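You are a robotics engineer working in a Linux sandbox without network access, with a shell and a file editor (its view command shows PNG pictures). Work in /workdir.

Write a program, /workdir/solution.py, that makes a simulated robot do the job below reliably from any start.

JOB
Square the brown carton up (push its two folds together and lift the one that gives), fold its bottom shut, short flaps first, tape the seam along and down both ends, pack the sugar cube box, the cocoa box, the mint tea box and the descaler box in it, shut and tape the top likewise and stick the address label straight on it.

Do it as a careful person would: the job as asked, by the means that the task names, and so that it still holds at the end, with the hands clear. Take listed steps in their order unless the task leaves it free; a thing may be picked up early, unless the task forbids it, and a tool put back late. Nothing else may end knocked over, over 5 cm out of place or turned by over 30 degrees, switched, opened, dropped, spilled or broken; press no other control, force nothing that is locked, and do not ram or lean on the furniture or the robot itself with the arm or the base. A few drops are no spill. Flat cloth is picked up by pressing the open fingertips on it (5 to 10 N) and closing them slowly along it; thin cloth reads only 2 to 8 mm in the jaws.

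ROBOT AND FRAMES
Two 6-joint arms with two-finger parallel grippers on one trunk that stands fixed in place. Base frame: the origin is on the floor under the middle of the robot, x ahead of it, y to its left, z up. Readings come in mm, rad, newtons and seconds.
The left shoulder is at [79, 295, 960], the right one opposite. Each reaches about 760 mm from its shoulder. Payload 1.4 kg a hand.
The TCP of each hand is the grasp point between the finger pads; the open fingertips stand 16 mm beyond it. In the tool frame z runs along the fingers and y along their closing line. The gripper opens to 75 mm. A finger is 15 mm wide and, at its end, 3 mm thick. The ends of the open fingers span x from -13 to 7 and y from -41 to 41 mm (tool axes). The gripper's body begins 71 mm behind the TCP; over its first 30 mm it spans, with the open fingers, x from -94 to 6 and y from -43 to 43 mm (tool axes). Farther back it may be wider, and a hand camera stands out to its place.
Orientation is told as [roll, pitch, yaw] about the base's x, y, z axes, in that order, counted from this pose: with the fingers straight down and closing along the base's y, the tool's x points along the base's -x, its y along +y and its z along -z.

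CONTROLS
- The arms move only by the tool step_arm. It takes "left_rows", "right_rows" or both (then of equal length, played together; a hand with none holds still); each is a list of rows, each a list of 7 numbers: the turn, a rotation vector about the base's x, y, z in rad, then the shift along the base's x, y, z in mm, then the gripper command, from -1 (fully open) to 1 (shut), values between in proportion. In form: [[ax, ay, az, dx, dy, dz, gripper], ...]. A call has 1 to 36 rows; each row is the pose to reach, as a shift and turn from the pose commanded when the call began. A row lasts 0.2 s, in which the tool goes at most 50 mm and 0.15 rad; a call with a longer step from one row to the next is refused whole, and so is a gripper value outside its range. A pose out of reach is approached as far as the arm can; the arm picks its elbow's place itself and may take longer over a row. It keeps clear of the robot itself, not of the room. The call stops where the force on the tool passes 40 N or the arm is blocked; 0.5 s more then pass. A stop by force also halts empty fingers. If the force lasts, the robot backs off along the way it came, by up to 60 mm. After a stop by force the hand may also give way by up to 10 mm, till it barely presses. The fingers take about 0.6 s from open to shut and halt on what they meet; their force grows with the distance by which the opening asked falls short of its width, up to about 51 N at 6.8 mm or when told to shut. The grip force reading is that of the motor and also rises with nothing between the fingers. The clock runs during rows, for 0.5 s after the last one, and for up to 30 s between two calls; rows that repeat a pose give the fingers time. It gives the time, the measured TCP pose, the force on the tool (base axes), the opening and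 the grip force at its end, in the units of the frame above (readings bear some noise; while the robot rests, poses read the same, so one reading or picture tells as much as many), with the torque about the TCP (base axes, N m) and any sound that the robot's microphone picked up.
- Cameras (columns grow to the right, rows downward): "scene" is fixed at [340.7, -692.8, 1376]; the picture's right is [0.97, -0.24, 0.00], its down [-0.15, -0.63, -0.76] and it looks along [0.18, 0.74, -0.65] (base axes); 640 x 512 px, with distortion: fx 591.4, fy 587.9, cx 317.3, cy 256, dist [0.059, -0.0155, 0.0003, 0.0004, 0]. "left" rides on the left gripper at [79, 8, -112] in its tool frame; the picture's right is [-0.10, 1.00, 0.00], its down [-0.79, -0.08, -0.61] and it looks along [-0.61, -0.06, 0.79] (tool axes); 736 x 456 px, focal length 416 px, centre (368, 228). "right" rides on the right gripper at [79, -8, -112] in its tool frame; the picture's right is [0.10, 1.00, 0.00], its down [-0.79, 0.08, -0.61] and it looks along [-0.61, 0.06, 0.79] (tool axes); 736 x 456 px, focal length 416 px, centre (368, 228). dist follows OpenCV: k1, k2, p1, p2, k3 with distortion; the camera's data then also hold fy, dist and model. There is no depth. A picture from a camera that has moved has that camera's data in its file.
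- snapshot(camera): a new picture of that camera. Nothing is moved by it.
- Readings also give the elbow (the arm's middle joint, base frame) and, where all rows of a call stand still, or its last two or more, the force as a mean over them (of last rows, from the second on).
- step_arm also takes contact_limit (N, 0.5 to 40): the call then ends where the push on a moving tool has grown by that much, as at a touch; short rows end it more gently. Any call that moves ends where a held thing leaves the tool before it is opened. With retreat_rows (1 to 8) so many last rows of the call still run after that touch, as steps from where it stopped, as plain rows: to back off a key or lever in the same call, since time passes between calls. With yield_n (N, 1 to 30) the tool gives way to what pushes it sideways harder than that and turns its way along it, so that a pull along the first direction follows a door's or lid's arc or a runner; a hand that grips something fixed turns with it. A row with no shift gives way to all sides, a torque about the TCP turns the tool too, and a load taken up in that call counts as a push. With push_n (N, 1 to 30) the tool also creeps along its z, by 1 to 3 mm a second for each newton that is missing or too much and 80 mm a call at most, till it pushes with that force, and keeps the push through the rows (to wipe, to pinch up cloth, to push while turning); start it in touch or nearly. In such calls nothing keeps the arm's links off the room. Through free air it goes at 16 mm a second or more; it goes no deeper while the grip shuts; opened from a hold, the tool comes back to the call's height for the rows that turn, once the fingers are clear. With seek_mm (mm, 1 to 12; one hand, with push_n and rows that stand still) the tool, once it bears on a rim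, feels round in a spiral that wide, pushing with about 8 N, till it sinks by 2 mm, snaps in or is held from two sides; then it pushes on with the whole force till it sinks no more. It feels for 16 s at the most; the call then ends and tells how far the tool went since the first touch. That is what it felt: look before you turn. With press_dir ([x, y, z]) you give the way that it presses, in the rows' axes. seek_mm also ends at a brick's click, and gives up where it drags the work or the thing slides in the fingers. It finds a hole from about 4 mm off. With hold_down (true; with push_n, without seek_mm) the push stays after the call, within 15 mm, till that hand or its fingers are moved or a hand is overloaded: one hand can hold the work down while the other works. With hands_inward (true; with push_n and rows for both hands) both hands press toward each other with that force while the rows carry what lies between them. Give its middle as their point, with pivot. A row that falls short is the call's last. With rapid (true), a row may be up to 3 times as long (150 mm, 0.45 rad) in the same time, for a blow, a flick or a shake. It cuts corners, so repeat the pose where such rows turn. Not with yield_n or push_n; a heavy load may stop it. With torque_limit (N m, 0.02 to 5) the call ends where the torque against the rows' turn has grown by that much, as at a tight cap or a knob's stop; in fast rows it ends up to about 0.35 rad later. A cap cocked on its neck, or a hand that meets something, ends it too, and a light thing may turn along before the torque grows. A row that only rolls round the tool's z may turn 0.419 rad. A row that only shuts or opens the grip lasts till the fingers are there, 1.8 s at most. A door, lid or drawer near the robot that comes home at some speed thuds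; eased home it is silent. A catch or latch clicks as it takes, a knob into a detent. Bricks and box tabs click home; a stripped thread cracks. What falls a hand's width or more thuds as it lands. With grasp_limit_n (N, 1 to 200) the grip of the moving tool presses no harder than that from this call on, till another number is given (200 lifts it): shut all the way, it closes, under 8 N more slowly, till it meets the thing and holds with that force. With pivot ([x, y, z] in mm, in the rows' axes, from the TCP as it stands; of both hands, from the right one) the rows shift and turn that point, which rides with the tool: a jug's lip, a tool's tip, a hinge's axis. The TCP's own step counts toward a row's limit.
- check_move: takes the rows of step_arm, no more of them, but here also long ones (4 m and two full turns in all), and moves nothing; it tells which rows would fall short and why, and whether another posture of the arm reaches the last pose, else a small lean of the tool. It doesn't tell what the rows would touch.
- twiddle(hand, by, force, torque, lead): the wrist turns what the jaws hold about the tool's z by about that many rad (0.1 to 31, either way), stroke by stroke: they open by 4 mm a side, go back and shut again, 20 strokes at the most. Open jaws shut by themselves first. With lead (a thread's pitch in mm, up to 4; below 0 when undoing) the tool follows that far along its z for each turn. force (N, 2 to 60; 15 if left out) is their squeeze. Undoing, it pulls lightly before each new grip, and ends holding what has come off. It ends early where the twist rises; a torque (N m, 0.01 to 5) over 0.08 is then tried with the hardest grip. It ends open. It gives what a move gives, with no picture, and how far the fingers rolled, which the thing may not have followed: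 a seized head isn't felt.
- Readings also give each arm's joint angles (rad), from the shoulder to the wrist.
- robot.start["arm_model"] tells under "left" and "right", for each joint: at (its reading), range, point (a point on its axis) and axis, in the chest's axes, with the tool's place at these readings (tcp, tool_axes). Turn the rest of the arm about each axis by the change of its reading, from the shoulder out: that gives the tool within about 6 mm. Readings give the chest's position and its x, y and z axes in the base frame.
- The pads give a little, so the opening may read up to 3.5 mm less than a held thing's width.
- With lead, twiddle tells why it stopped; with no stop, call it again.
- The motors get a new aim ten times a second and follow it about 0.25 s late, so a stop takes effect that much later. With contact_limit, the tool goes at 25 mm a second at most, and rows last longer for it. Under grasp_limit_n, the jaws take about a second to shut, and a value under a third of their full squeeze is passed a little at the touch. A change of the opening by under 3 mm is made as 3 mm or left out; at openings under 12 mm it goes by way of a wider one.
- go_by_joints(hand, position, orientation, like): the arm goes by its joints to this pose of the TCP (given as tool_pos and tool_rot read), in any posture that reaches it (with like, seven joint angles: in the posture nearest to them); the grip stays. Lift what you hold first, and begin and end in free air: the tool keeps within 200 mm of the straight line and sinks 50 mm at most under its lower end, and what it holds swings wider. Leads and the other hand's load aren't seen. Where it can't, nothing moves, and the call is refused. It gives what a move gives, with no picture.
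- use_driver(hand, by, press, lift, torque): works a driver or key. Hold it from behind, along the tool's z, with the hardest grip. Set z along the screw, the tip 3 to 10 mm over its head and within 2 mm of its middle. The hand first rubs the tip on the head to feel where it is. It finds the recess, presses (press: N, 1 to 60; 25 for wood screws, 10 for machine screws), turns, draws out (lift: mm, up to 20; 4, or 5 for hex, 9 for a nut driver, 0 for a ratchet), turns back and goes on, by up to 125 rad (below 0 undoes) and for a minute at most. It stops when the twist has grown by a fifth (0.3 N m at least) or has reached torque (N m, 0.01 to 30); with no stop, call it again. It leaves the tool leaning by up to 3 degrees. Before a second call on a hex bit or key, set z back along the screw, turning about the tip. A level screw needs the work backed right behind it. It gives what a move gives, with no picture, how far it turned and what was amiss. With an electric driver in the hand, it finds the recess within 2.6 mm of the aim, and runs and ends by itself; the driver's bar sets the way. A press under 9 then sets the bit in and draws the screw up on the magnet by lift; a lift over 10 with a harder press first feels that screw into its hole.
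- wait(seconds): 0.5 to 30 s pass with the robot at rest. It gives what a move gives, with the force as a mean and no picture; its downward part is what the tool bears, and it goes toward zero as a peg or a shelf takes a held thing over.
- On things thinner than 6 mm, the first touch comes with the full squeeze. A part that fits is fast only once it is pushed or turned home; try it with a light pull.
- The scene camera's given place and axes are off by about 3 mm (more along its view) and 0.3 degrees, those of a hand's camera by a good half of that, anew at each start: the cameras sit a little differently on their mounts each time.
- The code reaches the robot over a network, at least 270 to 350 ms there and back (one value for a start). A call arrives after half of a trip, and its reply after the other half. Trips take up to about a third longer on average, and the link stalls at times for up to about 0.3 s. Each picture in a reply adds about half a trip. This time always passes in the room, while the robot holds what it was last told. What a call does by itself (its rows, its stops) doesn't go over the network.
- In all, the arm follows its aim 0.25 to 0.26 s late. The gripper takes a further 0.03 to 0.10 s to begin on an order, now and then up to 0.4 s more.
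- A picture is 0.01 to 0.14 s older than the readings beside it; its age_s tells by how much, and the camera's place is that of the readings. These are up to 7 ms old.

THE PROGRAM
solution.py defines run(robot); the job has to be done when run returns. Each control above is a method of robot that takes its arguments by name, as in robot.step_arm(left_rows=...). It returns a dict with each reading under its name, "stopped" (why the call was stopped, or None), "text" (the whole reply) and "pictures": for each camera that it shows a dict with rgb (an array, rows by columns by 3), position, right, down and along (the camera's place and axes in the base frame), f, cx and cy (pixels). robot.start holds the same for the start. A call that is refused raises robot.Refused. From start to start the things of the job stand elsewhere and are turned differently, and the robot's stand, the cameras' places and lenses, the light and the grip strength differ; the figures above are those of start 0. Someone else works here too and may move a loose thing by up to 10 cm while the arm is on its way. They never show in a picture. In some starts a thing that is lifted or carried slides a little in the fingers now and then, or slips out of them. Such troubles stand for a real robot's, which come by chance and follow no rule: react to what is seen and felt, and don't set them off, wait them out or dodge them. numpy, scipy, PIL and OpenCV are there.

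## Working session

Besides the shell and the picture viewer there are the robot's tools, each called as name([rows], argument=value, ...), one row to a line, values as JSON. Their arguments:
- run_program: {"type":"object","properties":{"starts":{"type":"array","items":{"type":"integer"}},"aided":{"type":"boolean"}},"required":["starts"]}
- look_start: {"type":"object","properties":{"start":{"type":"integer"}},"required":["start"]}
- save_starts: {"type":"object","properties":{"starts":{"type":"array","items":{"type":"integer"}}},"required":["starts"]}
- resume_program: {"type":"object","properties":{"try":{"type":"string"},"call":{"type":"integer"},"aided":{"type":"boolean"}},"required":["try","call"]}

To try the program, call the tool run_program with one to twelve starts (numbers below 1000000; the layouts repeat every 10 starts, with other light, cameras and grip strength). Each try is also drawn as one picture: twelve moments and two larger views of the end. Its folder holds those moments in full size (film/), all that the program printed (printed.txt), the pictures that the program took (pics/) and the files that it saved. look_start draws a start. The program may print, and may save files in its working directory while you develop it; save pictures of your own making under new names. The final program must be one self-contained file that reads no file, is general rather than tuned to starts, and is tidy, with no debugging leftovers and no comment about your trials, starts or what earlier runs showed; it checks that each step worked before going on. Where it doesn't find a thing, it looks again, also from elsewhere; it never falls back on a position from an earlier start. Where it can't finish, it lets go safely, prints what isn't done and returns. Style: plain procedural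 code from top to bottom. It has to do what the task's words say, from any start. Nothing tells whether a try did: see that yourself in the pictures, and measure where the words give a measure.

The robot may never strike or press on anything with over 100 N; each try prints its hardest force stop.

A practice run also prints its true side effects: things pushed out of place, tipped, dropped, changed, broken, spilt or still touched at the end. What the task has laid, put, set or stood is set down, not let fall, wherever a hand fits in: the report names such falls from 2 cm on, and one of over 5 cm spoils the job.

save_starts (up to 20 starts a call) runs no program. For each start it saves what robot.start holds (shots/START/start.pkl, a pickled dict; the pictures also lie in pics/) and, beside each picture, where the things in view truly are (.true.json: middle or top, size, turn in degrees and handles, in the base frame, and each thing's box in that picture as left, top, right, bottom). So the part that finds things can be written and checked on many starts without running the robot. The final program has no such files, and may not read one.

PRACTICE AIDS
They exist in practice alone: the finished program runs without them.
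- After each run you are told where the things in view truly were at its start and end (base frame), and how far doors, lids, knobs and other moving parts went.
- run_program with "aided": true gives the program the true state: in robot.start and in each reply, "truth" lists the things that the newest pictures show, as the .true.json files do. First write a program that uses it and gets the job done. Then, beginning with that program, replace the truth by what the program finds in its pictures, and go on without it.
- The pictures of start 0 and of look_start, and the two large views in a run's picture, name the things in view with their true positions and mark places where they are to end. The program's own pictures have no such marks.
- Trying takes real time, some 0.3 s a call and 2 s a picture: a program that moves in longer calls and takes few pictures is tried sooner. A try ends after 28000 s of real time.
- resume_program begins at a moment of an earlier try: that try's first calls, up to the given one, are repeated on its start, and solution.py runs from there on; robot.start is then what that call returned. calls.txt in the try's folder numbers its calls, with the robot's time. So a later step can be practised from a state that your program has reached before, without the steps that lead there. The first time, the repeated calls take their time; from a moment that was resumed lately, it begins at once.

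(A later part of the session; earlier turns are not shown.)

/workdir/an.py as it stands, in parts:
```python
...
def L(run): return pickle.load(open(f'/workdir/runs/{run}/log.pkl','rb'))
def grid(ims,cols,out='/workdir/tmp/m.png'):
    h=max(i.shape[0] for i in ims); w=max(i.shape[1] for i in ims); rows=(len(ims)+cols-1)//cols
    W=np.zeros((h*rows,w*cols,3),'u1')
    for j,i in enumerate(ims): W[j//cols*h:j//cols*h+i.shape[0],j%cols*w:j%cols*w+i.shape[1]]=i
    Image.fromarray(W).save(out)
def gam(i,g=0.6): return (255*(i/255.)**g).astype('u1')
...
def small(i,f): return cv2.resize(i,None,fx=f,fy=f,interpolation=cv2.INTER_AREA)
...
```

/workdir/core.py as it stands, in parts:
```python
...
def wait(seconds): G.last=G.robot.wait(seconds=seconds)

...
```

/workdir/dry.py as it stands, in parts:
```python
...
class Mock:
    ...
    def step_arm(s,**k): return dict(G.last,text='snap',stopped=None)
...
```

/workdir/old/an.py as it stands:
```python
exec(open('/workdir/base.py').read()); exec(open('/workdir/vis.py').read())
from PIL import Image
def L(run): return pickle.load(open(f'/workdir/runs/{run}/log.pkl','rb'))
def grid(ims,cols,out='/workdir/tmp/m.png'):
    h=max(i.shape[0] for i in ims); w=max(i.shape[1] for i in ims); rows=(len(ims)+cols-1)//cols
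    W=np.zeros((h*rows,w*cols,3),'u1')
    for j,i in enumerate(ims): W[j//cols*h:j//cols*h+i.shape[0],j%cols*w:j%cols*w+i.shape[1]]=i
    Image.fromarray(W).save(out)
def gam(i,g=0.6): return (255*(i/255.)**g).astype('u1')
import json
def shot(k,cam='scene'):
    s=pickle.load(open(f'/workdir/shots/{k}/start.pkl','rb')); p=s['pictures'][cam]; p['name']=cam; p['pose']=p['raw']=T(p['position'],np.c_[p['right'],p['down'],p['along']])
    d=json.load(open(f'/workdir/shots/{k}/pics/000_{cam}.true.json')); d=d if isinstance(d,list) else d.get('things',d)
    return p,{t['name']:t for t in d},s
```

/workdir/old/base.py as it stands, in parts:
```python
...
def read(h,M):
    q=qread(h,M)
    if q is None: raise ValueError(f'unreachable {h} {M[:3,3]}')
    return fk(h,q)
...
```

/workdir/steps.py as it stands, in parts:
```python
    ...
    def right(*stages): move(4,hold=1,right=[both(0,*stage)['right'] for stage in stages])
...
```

```bash
cd /workdir; cat main.py; sed -n 36,52p steps.py; sed -n 523,590p steps.py
```

```text
#### The job
def begin(robot):
    G.robot=robot; G.last=robot.start; G.errors={'left':np.zeros(18),'right':np.zeros(18),'scene':np.zeros(6)}
    G.sent,G.q,G.aim,G.lag,G.trim,G.park,G.things,G.held,G.load,G.weight=({} for _ in range(10))
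    G.opening={h:75. for h in SIDE}; G.adrift=set(); G.heard=''
    G.gains={name:np.full(3,1/80) for name in('scene',*SIDE)}; G.carton=G.sought=None; G.outcomes=[]; G.taped=False; G.rise=8.8
    G.sizes={name:np.array(size,float) for name,(_,size) in BOXES.items()}
    for h in SIDE: forget_aim(h); release(h)
    p=snap('scene'); G.drawings=np.zeros_like(p['open']); choose_parking(p)
CLOSING=[('fold the far long flap',fold_long,1),('fold the near long flap',fold_long,-1),('turn the tape gun',turn_gun),('tape the seam',tape)]
JOB=[('calibrate',calibrate),('find the things',survey),('open the carton',open_folds),('square the carton',overbend),('turn the bottom up',tumble,False),('fold the short bottom flaps',fold_short,rad(152)),*CLOSING,
    ('lay the carton down',tumble,True),('stand the carton up',stand_up),('splay the short top flaps',splay),
    *[(f'pack the {name}',pack,name) for name in BOXES],('fold the short top flaps',fold_short,rad(132)),*CLOSING,('put the tape gun back',return_gun),('peel the label off',peel_label),('stick the label on',stick_label)]
def give_way(*ways):
    """Shift the hands by the first of these ways that the arms can go."""
    for way in ways:
        try: move(10,**{h:toward(h,G.aim[h],d) for h,d in way.items()}); return
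        except Trouble:
            for h in way: anchor(h)
def free_hands():
    """Stop pressing, let go of a flap, back off, and put back what the hands still hold."""
    for h in SIDE:
        if h in G.adrift: anchor(h)
        held=G.held[h]
        if held and held.name!='label' and width(h)<12: G.things[held.name]=held.source; G.sought=held.name; release(h)
    busy=[h for h in SIDE if abs(G.q[h]-G.park[h]).max()>0.01]
    if busy: give_way({h:miss(h) for h in busy})
    for h in busy:
        if not G.held[h] and G.opening[h]==0 and width(h)>1: grip(h,min(75,width(h)+14),grasp_limit_n=200)
        give_way({h:EZ*45 if G.held[h] else G.aim[h][:3,2]*-45},{h:EZ*45},{h:EX*30+EZ*30})
    for h in SIDE:
        if G.held[h] and G.held[h].name!='label': lay(h,G.held[h].source)
    park()
def recover():
    """After a step has gone wrong, look at everything anew and bring the carton back if it has been moved."""
    free_hands(); before=G.carton
    if not G.things: return
    see_carton(before,*G.outcomes); scene=snap('scene')
    for name in set(G.things)&{'label',*BOXES}:
        M=locate(name,[scene],G.things[name],*USUAL[name][1:])
        if M is not None: G.things[name]=M; compare(name)
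    if G.sought in G.things: find(G.sought,scene); G.sought=None
    square=abs(G.carton.skew-PI/2)<0.2 and lying(G.carton)==lying(before) and abs(before.skew-PI/2)<0.2
    if square and not G.held['left'] and not alike(middle(),middle(before),30,0.2): slide(middle(before))
def attempt(name,step,arguments):
    """Try a step a few times. Tells whether it worked."""
    for G.tries in range(4):
        try:
            if G.tries: recover()
            step(*arguments); expect(); return True
        except (Trouble,G.robot.Refused) as trouble: print(f'Could not {name}: {trouble}.'); log('TROUBLE',trouble,[(fr.name,fr.lineno) for fr in traceback.extract_tb(trouble.__traceback__)][1:-1])
    return False
def run(robot):
    begin(robot)
    for done,(name,step,*arguments) in enumerate(JOB):
        if attempt(name,step,arguments): continue
        attempt('free the hands',free_hands,()); print('Not done:',', '.join(name for name,*_ in JOB[done:])); return
    print('The carton is packed, taped and labelled.')
    """Note what may become of the carton in this step."""
    G.outcomes=list(states)
def hold(h,name,grasp,balls):
    """Note that a hand has a thing, with this pose in the thing's frame."""
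    G.held[h]=SimpleNamespace(name=name,grasp=grasp,source=G.things.pop(name)); G.load[h]=np.c_[ap(inv(grasp),balls[:,:3]),balls[:,3]]; G.sought=None
def release(h):
    G.held[h]=None; G.load[h]=np.zeros((0,4)); G.weight[h]=(0,None)
def lay(h,place):
    """Set down on the table what a hand holds."""
    name=G.held[h].name; P=place@G.held[h].grasp
    travel(**{h:shift(P,EZ*45)}); move(12,**{h:shift(P,EZ*20)}); settle(h); move(5,**{h:shift(P,EZ*3)})
    release(h); G.things[name]=place; move(4,hold=2,**{h:P}); grip(h,min(75,width(h)+28),grasp_limit_n=200); move(15,**{h:toward(h,P,EZ*70)})
def review(*states):
    """Get the hands out of the way and see what has become of the carton."""
    before,G.carton=G.carton,states[0]; park(); G.carton=before; see_carton(*states)

#### Squaring the carton up
        for P in picks: yield hand_gaps(P,75,walls).min()/12
        yield splay_leans(M,points)[1]
    return places(425,-40,803.7,[118,126,134,142,150,156]),ratings
def grasp_fitness(name,P,points): return fitness('left',G.sizes[name][1]+16,(P@pose([0,0,-back]) for back in(0,25,50)),points)
def take_box(name,grasp):
    """Take a box by its long sides and lift it."""
    size=G.sizes[name]; above=pose([0,0,42/grasp[2,2]])
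    travel({'left':75},left=G.things[name]@grasp@above); settle('left'); spot(name,'left'); P=G.things[name]@grasp
    move(10,openings={'left':size[1]+18},left=P@pose([0,0,-28])); settle('left'); move(8,left=P); settle('left',within=2.5); grip('left',0,grasp_limit_n=25)
    require(abs(width('left')-size[1])<5,f'the fingers did not get the {name}')
    hold('left',name,grasp,np.array([(u*(size[0]/2-20),v*8,0,26) for u in(-1,0,1) for v in(-1,1)]))
    move(12,left=[shift(P,EZ*8),shift(P@pose([0,0,-42]),EZ*8)])
def free_box(name):
    """Where the hand has no room to take a box as its slot needs it, bring it back to where it first stood."""
    place=G.things[name]; home=G.homes[name]; others=surroundings(name); points=surroundings(); M=middle()
    if alike(place,home,15,0.2) or min(grasp_fitness(name,place@box_grasp(name),np.r_[others,cloud(panels(G.carton))]))>0.3: return
    ways=sorted(product(np.arange(-0.3,0.8,0.15),(0,PI),range(-30,31,15)),key=lambda way: abs(way[0]-0.15)+way[1]+abs(way[2])/60)
    grasps=[pose([along,0,G.sizes[name][2]/2-3],facing(heading,tilt)) for tilt,heading,along in ways]
    grasp=best(grasps,lambda grasp: (rating for A in(place,home) for rating in grasp_fitness(name,A@grasp,others)))
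    def aside(N):
        walls=panels(placed(N)); yield from spaced(walls,points,10)
        yield min(hand_gaps(place@grasp@pose([0,0,-back]),75,cloud(walls,20)).min() for back in(0,50))/15
    station(places(M[0,3]+20,M[1,3]-40,M[2,3],np.degrees(azimuth(M[:3,1]))+np.array([0,12,-12])),aside)
    take_box(name,grasp); lay('left',home)
def pack(name):
    """Set a box down in its slot."""
    if name not in G.things: return
    free_box(name); station(*pack_places(G.carton)); take_box(name,box_grasp(name)); size=G.sizes[name]; M=middle(); way=stow_way(name); x,y,_,lean=way[-1]
    travel(left=stow_pose(M,name,*way[0])); confirm_carton()
    move(12,left=[stow_pose(M,name,*at) for at in way[1:3]]); settle('left'); move(6,left=[stow_pose(M,name,*at) for at in way[3:]])
    P=G.aim['left']; move(5,hold=1,left=press('left',P,-EZ*1.2)); high=here('left')[2,3]-P[2,3]; log('  stowed',high)
    require(high<12,f'the {name} does not go down into the carton')
    release('left'); grip('left',size[1]+9,grasp_limit_n=200)
    move(12,left=[stow_pose(M,name,*at) for at in((x,y,-15,lean),(0.8*x,y,10,lean),way[1],(0,90,85))])
    log('  in slot',share(snap('left'),BOXES[name][0],[ap(M@pose([x,y,size[2]/2-47],Rz(PI/2)),block(-size/2,size/2))]))

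#### The label
LABEL_GRASP=tip([-43,0,0],facing(0,rad(70),-PI/2))
def label_pose(M,height,force=0.):
    """The left hand with the label's free end on the carton's top and its held end this high."""
    y=np.sqrt(100**2-min(height-3,52)**2)-57
    return press('left',M@tip([-37,y,52.1+height],facing(-PI/2,rad(70),-PI/2)),-EZ*force)
def dab_pose(M,x,y,height,force=0.): return press('right',tip(ap(M,[x,y,52.1+height]),M[:3,:3]@facing(0.4,0.6),NAIL),-EZ*force)
def peel_label():
    """Peel the label off its feeder by the end that stands out."""
    inspect('label','left',[0,0,0],240); B=G.things['label']; P=B@LABEL_GRASP
    travel({'left':26},left=shift(P,-B[:3,0]*45)); settle('left'); move(8,left=P); settle('left'); grip('left',0)
    move(5,hold=1,left=[shift(P,EZ*up-B[:3,0]*back) for back,up in((15,0),(40,3),(70,8),(100,20),(110,60))])
    left=share(snap('scene'),'white',[ap(B,LABEL)]); log('  label left',left); snap('left')
    require(left<0.4,'the label has stayed on its feeder')
    hold('left','label',LABEL_GRASP,np.array([[0,0,0,45.],[40,0,-10,45]])); G.things['feeder']=B
def stick_label():
    """Lay the label along the carton's top and press it on."""
    require(G.held['left'],'the label has been lost'); M=middle()
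    travel(left=label_pose(M,100)); confirm_carton()
    move(8,left=label_pose(M,68)); settle('left'); move(4,hold=1,left=[label_pose(M,height) for height in(52,40,25,12,5)])
    settle('left'); move(4,hold=1,left=label_pose(M,4,1))
    travel({'right':30},right=dab_pose(M,-37,-20,35)); move(8,right=dab_pose(M,-37,-20,10)); settle('right')
    move(6,hold=1,right=[dab_pose(M,-37,-20,0,force) for force in(0,6)])
    release('left'); grip('left',8); move(4,hold=1,left=shift(label_pose(M,4),M[:3,1]*45+EZ*4)); move(12,left=shift(label_pose(M,4),M[:3,1]*70+EZ*50)); park('left')
    for y in(-45,0,20,45):
        move(10,right=[G.aim['right']]+[dab_pose(M,-37,y,10)]); move(6,hold=1,right=[dab_pose(M,-37,y,0,force) for force in(0,6)])
    move(10,right=[dab_pose(M,-37,45,height) for height in(0,40)]); review(G.carton)
    on=share(snap('scene'),'white',[ap(middle()@pose([-37,0,52.1],Rz(PI/2)),LABEL)]); log('  label on',on)
    require(on>0.4,'the label is not on the carton')
```

```bash
cd /workdir; grep -h "stopped in row" runs/1[0-3]*/dbg.txt | grep "^#" | cut -c1-420; grep -B6 -A8 "has left\|left the" runs/126_start51/dbg.txt | cut -c1-330; grep -B4 -A4 "has left\|left the" runs/103_start30/dbg.txt | cut -c1-330
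```

```text
#524 t=1432 L [545.2 -89.2 866.1] e=[ 29.9 -31.6 100.5] F=[ 0.7  0.6 -1.4] w=0.0; ['stops so far: 1', 'stopped in row 15 (left hand): the arm was blocked (hand on something outside); the commanded pose is now the measured one']
#588 t=1585 L [546.2 -89.8 865.4] e=[ 29.4 -31.8 100. ] F=[ 0.8 -0.9  0.4] w=0.0; ['stops so far: 2', 'stopped in row 15 (left hand): the arm was blocked (hand on something outside); the commanded pose is now the measured one']
#620 t=1654 R [ 578.4 -461.5  862.9] e=[ -60.7 -236.  -165.3] F=[ 1.2 -1.3 -0.7] w=0.0; ['stops so far: 2', 'stopped in row 6 (right hand): the held thing left the tool; the commanded pose is now the measured one']
#117 t=250 L [510.6  -3.7 761.8] e=[ 34.9 129.2 -45.1] F=[-2.6  2.3  0.9] w=0.0; R [ 483.3 -374.3  772.7] e=[  19.4 -126.    -3.2] F=[ 0.  -0.2 -0.2] w=0.0; ['stops so far: 1', 'stopped in row 11 (left hand): the arm was blocked (hand on something outside); the commanded pose is now the measured one']
#136 t=295 L [527.6  -4.7 761.8] e=[ 52.5 140.4 -49.3] F=[-5.1  3.3  0.3] w=0.0; R [ 487.7 -374.6  768.6] e=[  12.5 -131.4   -4.6] F=[ 0.2 -0.1  0.1] w=0.0; ['stops so far: 2', 'stopped in row 12 (left hand): the arm was blocked (hand on something outside); the commanded pose is now the measured one']
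#158 t=345 L [533.1  -0.8 761. ] e=[ 60.9 147.2 -51.4] F=[-5.3  3.4 -0.3] w=0.0; R [ 486.  -368.7  770.6] e=[  10.2 -125.1   -6.1] F=[-0.1 -1.3  0.5] w=0.0; ['stops so far: 3', 'stopped in row 13 (left hand): the arm was blocked (hand on something outside); the commanded pose is now the measured one']
#295 t=802 R [ 559.9 -388.2 1050.2] e=[ -74.6 -212.9 -138.9] F=[-0.6 -0.7  0.3] w=0.0; ['heard: thud, thud', 'stopped in row 6 (right hand): the held thing left the tool; the commanded pose is now the measured one']
#88 t=190 L [525.4   1.4 774.6] e=[-0.6 -0.5 -2.3] F=[ 2.3 -1.4 -0.2] w=0.0; R [ 462.5 -387.8  767.5] e=[-18.2   0.8  -6.2] F=[ 0.7 -0.3  0.1] w=0.0; ['stops so far: 1, the hardest at 40 N', 'stopped in row 2 (right hand): the force on the tool passed its limit at 40 N (the readings are from after the stop); the commanded pose is now the measured one']
#164 t=374 L [466.5  91.8 761.6] e=[ 19.6 117.2 -10.1] F=[ 0.9 -0.3 -0.4] w=0.0; R [ 450.3 -257.7  863.6] e=[ 20.6  22.9 -18.3] F=[-3.4 -0.1 -1.4] w=0.0; ['stops so far: 1, the hardest at 40 N', 'stopped in row 3 (left hand): the force on the tool passed its limit at 40 N (the readings are from after the stop); the commanded pose is now the measured one']
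#290 t=792 R [ 510.4 -431.4  770.3] e=[-0.2  0.5 -1.7] F=[ 1.2 -0.3  1. ] w=49.9; 
#291 t=794 R [ 509.6 -432.1  770.5] e=[-1.1 -0.2 -1.4] F=[-5.3  1.7  1.3] w=49.9; 
#292 t=795 R [ 511.2 -431.7  770.8] e=[ 0.5  0.2 -1.2] F=[-4.8  2.7  0.6] w=49.9; 
#293 t=797 R [ 510.9 -431.6  771.3] e=[ 0.2  0.3 -0.7] F=[-1.8  0.   0.9] w=21.8; 
#294 t=799 R [ 510.3 -430.4  808.9] e=[-0.4  1.7 -3.1] F=[ 3.8 -1.2 -7. ] w=21.8; 
  route right 1 4 lack 0 
#295 t=802 R [ 559.9 -388.2 1050.2] e=[ -74.6 -212.9 -138.9] F=[-0.6 -0.7  0.3] w=0.0; ['heard: thud, thud', 'stopped in row 6 (right hand): the held thing left the tool; the commanded pose is now the measured one']
TROUBLE a move was cut short (stopped in row 6 (right hand): the held thing left the tool; the commanded pose is now the measured one) [('tape', 1166), ('run_gun', 1138), ('travel', 302)]
#296 t=804 R [ 559.8 -388.7 1050.2] e=[-0.1 -0.5  0. ] F=[-3.  -0.3 -0.1] w=0.0; 
#297 t=805 R [ 559.6 -389.7 1050.2] e=[-0.2 -1.  -0. ] F=[0.8 0.7 0.9] w=0.0; 
#298 t=806 R [ 541.4 -382.3 1086.7] e=[ 1.4 -0.1 -3.3] F=[ 0.6 -0.4 -1.5] w=0.0; 
#299 t=810 R [ 232.7 -528.3 1008.3] e=[-1.7  0.5 -1.4] F=[ 1.3 -1.   0.3] w=0.0; 
  carton ['scene'] [-0.  0.] [-0. -0.] seen 1.00 agree 0.93 doubt 0.3 cover 52081
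  carton ['scene'] [-0.  0.] [-0. -0.] seen 1.00 agree 0.93 doubt 0.3 cover 52081
  SEE carton [494. -88. 877.] 140 sk 87 [90 90 90 90  0  0  0  0]
  locate cocoa box ['scene'] [ 0.  -0.1  0. ] seen 0.75 agree 1.00 fill 0.82 doubt 0.9
#617 t=1647 R [ 518.  -507.9  770.2] e=[-0.8  0.6 -1.8] F=[ 1.4 -0.5 -0.5] w=49.8; ['stops so far: 2']
#618 t=1649 R [ 517.9 -507.9  768. ] e=[-0.9  0.6 -4. ] F=[-0.5  0.7 -0.1] w=21.7; ['stops so far: 2']
#619 t=1651 R [ 515.2 -504.5  805.6] e=[-3.7  4.1 -6.4] F=[-5.5  3.2 -6.5] w=21.7; ['stops so far: 2']
  route right 1 8 lack 0 
#620 t=1654 R [ 578.4 -461.5  862.9] e=[ -60.7 -236.  -165.3] F=[ 1.2 -1.3 -0.7] w=0.0; ['stops so far: 2', 'stopped in row 6 (right hand): the held thing left the tool; the commanded pose is now the measured one']
TROUBLE a move was cut short (stopped in row 6 (right hand): the held thing left the tool; the commanded pose is now the measured one) [('tape', 1115), ('run_gun', 1092), ('travel', 301)]
#621 t=1655 R [ 578.4 -461.6  862.8] e=[-0.1 -0.2 -0.1] F=[-0.2  0.6 -0.7] w=0.0; ['stops so far: 2']
#622 t=1656 R [ 578.1 -462.7  862.8] e=[-0.3 -1.   0. ] F=[-0.5 -0.8 -0.2] w=0.0; ['stops so far: 2']
#623 t=1658 R [ 562.1 -465.4  899.2] e=[-1.2 -0.  -5.9] F=[-2.2  1.8 -3.4] w=0.0; ['stops so far: 2']
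#624 t=1661 R [ 232.5 -531.9 1007.1] e=[ 0.4 -2.2  0.6] F=[ 2.1 -2.2  2.3] w=0.0; ['stops so far: 2']
```

```bash
cd /workdir; grep "gun aside" runs/1{03,10,26}*/dbg.txt | awk '{print $1,$4}' | sed 's/runs.//;s/.dbg.txt://' | awk '{a[$1]=a[$1]" "$2} END{for(k in a) print k,a[k]}' | sort; grep -n "grasp_force" runs/126_start51/calls.txt | head -3; sed -n 1,3p runs/126_start51/calls.txt | cut -c1-300; grep -n "" runs/126_start51/calls.txt | sed -n 318,332p | cut -c1-200
```

```text
126_start50  7 5
126_start51  7
126_start52  3 -16
126_start53  -10 -2
126_start54  -3 -3
126_start55  6 8 7
126_start56  4 4
126_start58  3 2
126_start59  4 2
1 0.2 s snapshot
2 3.4 s step_arm
3 7.9 s step_arm
318:318 843.3 s snapshot
319:319 849.2 s step_arm
320:320 849.6 s snapshot
321:321 852.6 s step_arm
322:322 853.0 s snapshot
323:323 857.0 s step_arm
324:324 857.3 s snapshot
325:325 860.5 s step_arm
326:326 860.9 s snapshot
327:327 863.8 s step_arm
328:328 864.2 s snapshot
329:329 867.2 s step_arm
330:330 867.5 s snapshot
331:331 869.2 s step_arm
332:332 870.7 s step_arm
```

```bash
cd /workdir; grep -n "" runs/126_start51/calls.txt | sed -n 286,297p; grep -n "" runs/103_start30/calls.txt | sed -n 615,621p; grep -A40 "^#620" runs/103_start30/dbg.txt | cut -c1-200 | grep -v "^#" | head -30; tail -3 runs/103_start30/dbg.txt | cut -c1-200; cat runs/103_start30/printed.txt
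```

```text
286:286 787.1 s step_arm
287:287 788.4 s step_arm
288:288 789.7 s step_arm
289:289 791.2 s step_arm
290:290 792.5 s step_arm
291:291 793.7 s step_arm
292:292 795.0 s step_arm
293:293 797.0 s step_arm
294:294 798.9 s step_arm
295:295 802.5 s step_arm
296:296 803.5 s go_by_joints
297:297 804.6 s step_arm
615:615 1644.5 s step_arm
616:616 1645.8 s step_arm
617:617 1647.1 s step_arm
618:618 1649.3 s step_arm
619:619 1651.2 s step_arm
620:620 1653.8 s step_arm
621:621 1654.8 s go_by_joints
TROUBLE a move was cut short (stopped in row 6 (right hand): the held thing left the tool; the commanded pose is now the measured one) [('tape', 1115), ('run_gun', 1092), ('travel', 301)]
  carton ['scene'] [ 0.  -0.1] [0. 0.] seen 1.00 agree 0.99 doubt 0.3 cover 41599
  carton ['scene'] [ 0.  -0.1] [0. 0.] seen 1.00 agree 0.99 doubt 0.3 cover 41599
  SEE carton [ 495. -118.  804.] 137 sk 90 [90 90 90 90 90 90 90 90]
  locate label ['scene'] [-0. -0. -0.] seen 1.00 agree 1.00 fill 0.94 doubt 0.6
  SEE label [661. 205. 825.] -18 err [ 5.2 -8.6  0. ] 0.3
  locate tape gun ['scene'] [27.3  9.   0.2] seen 0.61 agree 0.93 fill 0.99 doubt 0.5
  SEE tape gun [ 680. -354.  779.] 60 err [-5.3 -1.7  0. ] -0.3
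  locate tape gun ['right'] [4.4 0.3 0. ] seen 0.97 agree 0.94 fill 0.98 doubt 0.2
  SEE tape gun [ 683. -353.  779.] 60 err [-2.4 -4.3  0. ] 0.2
TROUBLE a pose is out of reach of the right arm [('tape', 1115), ('take_gun', 1029), ('travel', 292)]
== END 08:45:39
  SEE tape gun [ 683. -353.  779.] 60 err [-2.4 -4.3  0. ] 0.2
TROUBLE a pose is out of reach of the right arm [('tape', 1115), ('take_gun', 1029), ('travel', 292)]
== END 08:45:39
Could not tape the seam: a move was cut short (stopped in row 15 (left hand): the arm was blocked (hand on something outside); the commanded pose is now the measured one).
Could not tape the seam: a move was cut short (stopped in row 15 (left hand): the arm was blocked (hand on something outside); the commanded pose is now the measured one).
Could not tape the seam: a move was cut short (stopped in row 6 (right hand): the held thing left the tool; the commanded pose is now the measured one).
Could not tape the seam: a pose is out of reach of the right arm.
```

```bash
cd /workdir; cat > solution.py <<'E'
import numpy as np
def run(robot):
    def show(r,t): print(t,r['clock'],r['right_tool_pos'],r['right_gripper_width'],r['right_grasp_force'],r['right_wrist_force'],r['right_wrist_torque'],r['stopped'],r['text'].partition('heard:')[2][:30])
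    show(robot.start,'start'); robot.snapshot(camera='right')
    r=robot.step_arm(right_rows=[[0,0,0,0,0,11*k,1] for k in range(1,6)]); show(r,'lift'); robot.snapshot(camera='right')
    for i in range(3):
        r=robot.wait(seconds=3); show(r,'wait'); robot.snapshot(camera='right')
    for i in range(5):
        r=robot.step_arm(right_rows=[[0,0,0,0,0,10*k,1] for k in range(1,6)]); show(r,'up'); robot.snapshot(camera='right')
E
```

```text
(no output)
```

resume_program(try="126_start51", call=293, aided=true)

```text
start 51: the program ran to its end; ended at 824 s after 19 calls; force stops 0; side effects: parcel gun is still touched; picture: runs/140_start51/film.png
truly, at the start (base frame, mm): sugar cube box middle [404.0, 217.0, 768.0], turned -25.0 degrees; brown carton inside top [485.0, 19.0, 828.0], turned -111.0 degrees; cocoa box middle [395.0, 318.0, 770.0], turned 11.0 degrees; mint tea box middle [541.0, 225.0, 770.0], turned 28.0 degrees; descaler box middle [549.0, 333.0, 765.0], turned -4.0 degrees; address label middle [646.0, 282.0, 825.0], turned -89.0 degrees; brown carton back bottom flap middle [390.0, -106.0, 761.0], turned to 0.0 degrees (shut 90.0, open 0.0); brown carton right bottom flap middle [383.0, -135.0, 754.0], turned to -0.0 degrees (shut 90.0, open 0.0); brown carton front bottom flap middle [443.0, 34.0, 752.0], turned to 0.0 degrees (shut 90.0, open 0.0); brown carton left bottom flap middle [458.0, 61.0, 758.0], turned to 0.0 degrees (shut 90.0, open 0.0); brown carton back wall middle [473.0, -137.0, 761.0], turned to 178.0 degrees (shut 90.0, open 0.0); brown carton right wall middle [463.0, -166.0, 754.0], turned to 2.0 degrees (shut 90.0, open 0.0); brown carton left wall middle [537.0, 31.0, 758.0], turned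 to 2.0 degrees (shut 90.0, open 0.0); brown carton back top flap middle [556.0, -169.0, 761.0], turned to 0.0 degrees (shut 90.0, open 0.0); brown carton right top flap middle [542.0, -196.0, 754.0], turned to -0.0 degrees (shut 90.0, open 0.0); brown carton front top flap middle [610.0, -29.0, 752.0], turned to 0.0 degrees (shut 90.0, open 0.0)
truly, at the end (base frame, mm): brown carton middle [441.0, -144.0, 876.0], turned -40.0 degrees; sugar cube box middle [404.0, 217.0, 768.0], turned -25.0 degrees; brown carton inside top [490.0, -85.0, 921.0], turned -40.0 degrees; cocoa box middle [395.0, 318.0, 770.0], turned 11.0 degrees; mint tea box middle [541.0, 225.0, 770.0], turned 28.0 degrees; descaler box middle [549.0, 333.0, 765.0], turned -4.0 degrees; address label middle [646.0, 282.0, 825.0], turned -89.0 degrees; red tape gun middle [517.0, -389.0, 929.0], turned 51.0 degrees; brown carton right wall middle [575.0, -156.0, 876.0], turned to 87.4 degrees (shut 90.0, open 0.0); brown carton right bottom flap middle [547.0, -130.0, 917.0], turned to 98.7 degrees (shut 90.0, open 0.0); brown carton right top flap middle [574.0, -156.0, 792.0], turned to -0.0 degrees (shut 90.0, open 0.0); brown carton front bottom flap middle [465.0, -115.0, 927.0], turned to 90.4 degrees (shut 90.0, open 0.0); brown carton front top flap middle [441.0, -144.0, 788.0], turned to 0.4 degrees (shut 90.0, open 0.0); teal t-shirt middle [488.0, 592.0, 799.0], its own corners (two of the hem, then the upper outer ends) [[495.0, 500.0, 758.0], [470.0, 603.0, 757.0], [612.0, 512.0, 767.0], [428.0, 525.0, 756.0]], the middle of its top edge [519.0, 701.0, 759.0], 12% lying open; kit crate middle [510.0, 601.0, 792.0], turned 0.0 degrees; brown carton back bottom flap middle [520.0,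 -60.0, 927.0], turned to 90.5 degrees (shut 90.0, open 0.0)
truly, parts that move: brown carton back bottom flap turns from 90 (shut) to 0 (open) degrees: 0 at the start, 0 to 90.5 on the way, 90.5 at the end; brown carton right bottom flap turns from 90 (shut) to 0 (open) degrees: -0 at the start, -0 to 98.8 on the way, 98.7 at the end; brown carton front bottom flap turns from 90 (shut) to 0 (open) degrees: 0 at the start, 0 to 90.4 on the way, 90.4 at the end; brown carton left bottom flap turns from 90 (shut) to 0 (open) degrees: 0 at the start, 0 to 98.3 on the way, 98.2 at the end; brown carton back wall turns from 90 (shut) to 0 (open) degrees: 178 at the start, 92.6 to 178 on the way, 92.6 at the end; brown carton right wall turns from 90 (shut) to 0 (open) degrees: 2 at the start, 2 to 87.4 on the way, 87.4 at the end; brown carton left wall turns from 90 (shut) to 0 (open) degrees: 2 at the start, 2 to 87.4 on the way, 87.4 at the end; brown carton back top flap turns from 90 (shut) to 0 (open) degrees: 0 at the start, 0 to 0 on the way, 0 at the end
start 797.0 [511.2, -433.5, 769.2] 21.8 50.4 [-2.4, 1.1, 1.9] [-0.01, 0.11, 0.02] None 
lift 799.5 [497.4, -432.1, 795.6] 21.8 50.2 [-0.7, -0.3, -6.0] [-0.23, 0.04, 0.04] None 
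wait 804.0 [497.4, -432.2, 796.1] 21.8 50.1 [0.5, -0.6, -6.8] [-0.17, 0.08, -0.01] None 
wait 808.4 [497.7, -432.4, 796.6] 21.8 49.8 [1.2, -1.3, -6.1] [-0.21, 0.03, -0.04] None 
wait 813.0 [498.0, -432.4, 797.3] 21.8 49.7 [0.3, -0.8, -6.6] [-0.17, 0.05, -0.03] None 
up 815.4 [500.6, -434.2, 844.6] 21.8 50.0 [1.1, 0.9, -6.9] [-0.22, 0.06, -0.02] None 
up 817.8 [503.0, -434.6, 893.6] 21.8 50.3 [0.1, 0.1, -6.7] [-0.22, 0.01, -0.03] None 
up 819.9 [505.1, -435.1, 918.6] 21.8 50.5 [-1.8, 0.9, -5.5] [-0.17, 0.04, -0.02] None 
up 821.5 [504.0, -437.0, 921.9] 21.8 50.6 [6.2, -2.9, -2.8] [-0.29, 0.13, -0.02] None 
up 823.1 [503.9, -435.9, 923.3] 21.8 49.7 [6.0, -2.3, -4.2] [-0.23, 0.06, 0.01] None
```

```bash
cd /workdir; python3 - <<'E'
exec(open('an.py').read())
import glob
fs=sorted(glob.glob('runs/140_start51/pics/*right.png')); print(fs)
grid([small(gam(np.array(Image.open(f).convert('RGB'))),0.6) for f in fs[-10:]],4)
E
python3 - <<'E'
exec(open('/workdir/an.py').read())
E=L('126_start51')
for e in E:
    if 280<e['n']<300: print(e['n'],e['p']['name'],{k:(v['centre'],v.get('yaw'),v.get('tilt')) for k,v in e['truth'].items() if 'gun' in k})
E
grep -A14 "SEE tape gun" runs/126_start51/dbg.txt | tail -60 | cut -c1-200 | head -70
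```

```text
['runs/140_start51/pics/344_right.png', 'runs/140_start51/pics/346_right.png', 'runs/140_start51/pics/348_right.png', 'runs/140_start51/pics/350_right.png', 'runs/140_start51/pics/353_right.png', 'runs/140_start51/pics/355_right.png', 'runs/140_start51/pics/357_right.png', 'runs/140_start51/pics/359_right.png', 'runs/140_start51/pics/361_right.png', 'runs/140_start51/pics/363_right.png']
282 scene {'red tape gun': ([524.0, -386.0, 779.0], 50.0, 0)}
284 right {'red tape gun': ([524.0, -386.0, 779.0], 50.0, 0)}
  locate sugar cube box ['scene'] [-34.5 -24.2  -0.4] seen 1.00 agree 1.00 fill 0.98 doubt 1.0
  SEE sugar cube box [406. 216. 768.] -25 err [ 1.9 -0.5  0. ] 0.3
  locate mint tea box ['scene'] [102.5 -16.8   0.5] seen 1.00 agree 1.00 fill 0.97 doubt 1.0
  SEE mint tea box [542. 223. 770.] 27 err [ 0.5 -2.2  0. ] -0.7
  locate descaler box ['scene'] [110.   90.2  -0.1] seen 0.60 agree 1.00 fill 0.95 doubt 1.2
  SEE descaler box [550. 330. 765.] -5 err [ 1.2 -2.7  0. ] -0.7
  locate cocoa box ['scene'] [-43.3  76.    0.2] seen 0.75 agree 1.00 fill 0.82 doubt 0.9
  SEE cocoa box [397. 316. 770.] 10 err [ 1.3 -2.3  0. ] -0.6
SAVED 1 call 62
== 2 open the carton 19s 11:50:05
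  best of rated 1.00 @9 square_place.<locals>.ratings
  best of rated 1.00 @1 fold_lean.<locals>.ratings
--
  SEE tape gun [ 634. -393.  779.] -5 err [0.8 3.4 0. ] -0.0
#178 t=516 R [ 437.9 -342.8  839.3] e=[-2.9  0.5 -2.8] F=[ 4.3 -0.3 -1.6] w=49.9; 
#179 t=518 R [ 437.7 -342.6  783.5] e=[-3.   0.6 -0.5] F=[0.9 0.6 3.6] w=49.9; 
#180 t=519 R [ 437.8 -342.7  781.5] e=[-3.   0.6 -2.6] F=[-2.7  0.1  0.4] w=49.9; 
#181 t=521 R [ 441.1 -343.5  783.5] e=[ 0.4 -0.3 -0.5] F=[ 1.1  0.  -1.3] w=49.9; 
#182 t=522 R [ 440.8 -344.   772. ] e=[ 0.2 -0.8  0. ] F=[-1.   0.8  0.9] w=49.9; 
#183 t=524 R [ 441.2 -342.7  772.1] e=[0.6 0.5 0.1] F=[ 0.2 -0.1  2.5] w=21.8; 
#184 t=526 R [ 441.1 -343.5  810.8] e=[ 0.4 -0.2 -1.2] F=[-2.1  0.4 -7.4] w=21.8; 
  route right 1 7 lack 0 
#185 t=530 R [ 495.8 -442.6  820.5] e=[-0.4 -2.6  3.5] F=[ 1.  -0.1 -2.6] w=21.8; 
#186 t=532 R [ 496.4 -441.9  795.7] e=[ 0.3 -2.   3.8] F=[-2.6  1.3 -2.3] w=21.8; 
#187 t=533 R [ 495.3 -440.2  790.8] e=[-1.  -0.2 -1.2] F=[-3.7  2.6 -4.1] w=21.8; 
#188 t=534 R [ 496.1 -439.6  791.3] e=[-0.1  0.4 -0.7] F=[-3.9  1.6 -3.4] w=21.8; 
#189 t=536 R [ 496.8 -439.2  777.1] e=[0.6 0.7 2.1] F=[ 0.4 -1.  -1.9] w=21.8; 
#190 t=537 R [ 495.9 -440.4  774.6] e=[-0.4 -0.4  2.5] F=[-2.4  0.7  2.8] w=21.8; 
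--
  SEE tape gun [ 647. -308.  779.] 51 err [3.2 1.7 0. ] 0.8
#195 t=550 R [ 504.1 -435.4  843. ] e=[ 2.7 -1.   1. ] F=[-1.   2.1  1. ] w=49.9; 
#196 t=552 R [ 502.3 -435.3  782.8] e=[ 0.7 -0.8 -1.2] F=[ 0.5 -0.7  2.1] w=49.9; 
#197 t=553 R [ 498.7 -433.9  780.1] e=[-2.9  0.7 -3.9] F=[ 3.4 -0.7 -0.1] w=49.9; 
#198 t=554 R [ 501.7 -435.1  783.9] e=[ 0.2 -0.6 -0.1] F=[-2.3  2.  -0.7] w=49.9; 
#199 t=556 R [ 501.6 -435.   773. ] e=[ 0.  -0.4  0.9] F=[-0.3  0.8  2. ] w=49.9; 
#200 t=558 R [ 501.5 -435.   771.8] e=[ 0.  -0.4 -0.2] F=[-0.8  0.7  1.4] w=21.8; 
#201 t=560 R [ 500.6 -434.   807.9] e=[-1.   0.7 -4.1] F=[-0.8  0.9 -6.7] w=21.8; 
  route right 2 13 lack 0 
#202 t=569 R [ 627.9 -193.6 1176.1] e=[-3.8  1.8  4.1] F=[-3.  -0.2 -2.7] w=21.8; 
#203 t=575 L [ 459.8  -68.8 1015.3] e=[ 4.1 -6.1  3.3] F=[ 1.9 -1.1  0.7] w=68.2; 
  gun aside 7 score 14.7
#205 t=578 R [ 642.4 -193.8 1089. ] e=[-1.6  2.4  6. ] F=[-3.4  0.2 -1.5] w=21.8; 
  carton ['scene'] [ 4.1 -1.2] [ 0.1  0.  -5.8  0.7  0.   0. ] seen 0.13 agree 0.77 doubt 2.0 cover 2366
  SEE carton [497. -94. 877.] 141 sk 87 [38 97 43 95  0  0  0  0] err [ 5.3 -1.9  0.6] 0.2 true sk 88 [43 99 43 98  0  0  0  0] tilt 0
--
  SEE tape gun [ 656. -305.  779.] 51 err [5.2 1.8 0. ] 0.8
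#285 t=785 R [ 514.  -435.2  851.8] e=[ 3.8 -3.4  9.8] F=[-5.2  2.2  0.5] w=49.9; 
#286 t=787 R [ 513.4 -436.1  792.6] e=[ 3.1 -4.3  8.6] F=[0.1 1.3 2.7] w=49.9; 
#287 t=788 R [ 509.4 -432.   782. ] e=[-1.3 -0.1 -1.9] F=[-4.2  1.  -0.8] w=49.9; 
#288 t=790 R [ 511.7 -432.5  783.6] e=[ 1.1 -0.6 -0.4] F=[ 1.5 -0.7  0.8] w=49.9; 
#289 t=791 R [ 512.  -433.   774.2] e=[ 1.4 -1.1  2.2] F=[ 2.1 -1.6  1.9] w=49.9; 
#290 t=792 R [ 510.4 -431.4  770.3] e=[-0.2  0.5 -1.7] F=[ 1.2 -0.3  1. ] w=49.9; 
#291 t=794 R [ 509.6 -432.1  770.5] e=[-1.1 -0.2 -1.4] F=[-5.3  1.7  1.3] w=49.9; 
#292 t=795 R [ 511.2 -431.7  770.8] e=[ 0.5  0.2 -1.2] F=[-4.8  2.7  0.6] w=49.9; 
#293 t=797 R [ 510.9 -431.6  771.3] e=[ 0.2  0.3 -0.7] F=[-1.8  0.   0.9] w=21.8; 
#294 t=799 R [ 510.3 -430.4  808.9] e=[-0.4  1.7 -3.1] F=[ 3.8 -1.2 -7. ] w=21.8; 
  route right 1 4 lack 0 
#295 t=802 R [ 559.9 -388.2 1050.2] e=[ -74.6 -212.9 -138.9] F=[-0.6 -0.7  0.3] w=0.0; ['heard: thud, thud', 'stopped in row 6 (right hand): the held thing left the tool; the commanded pose is now the
TROUBLE a move was cut short (stopped in row 6 (right hand): the held thing left the tool; the commanded pose is now the measured one) [('tape', 1166), ('run_gun', 1138), ('travel', 302)]
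#296 t=804 R [ 559.8 -388.7 1050.2] e=[-0.1 -0.5  0. ] F=[-3.  -0.3 -0.1] w=0.0; 
```

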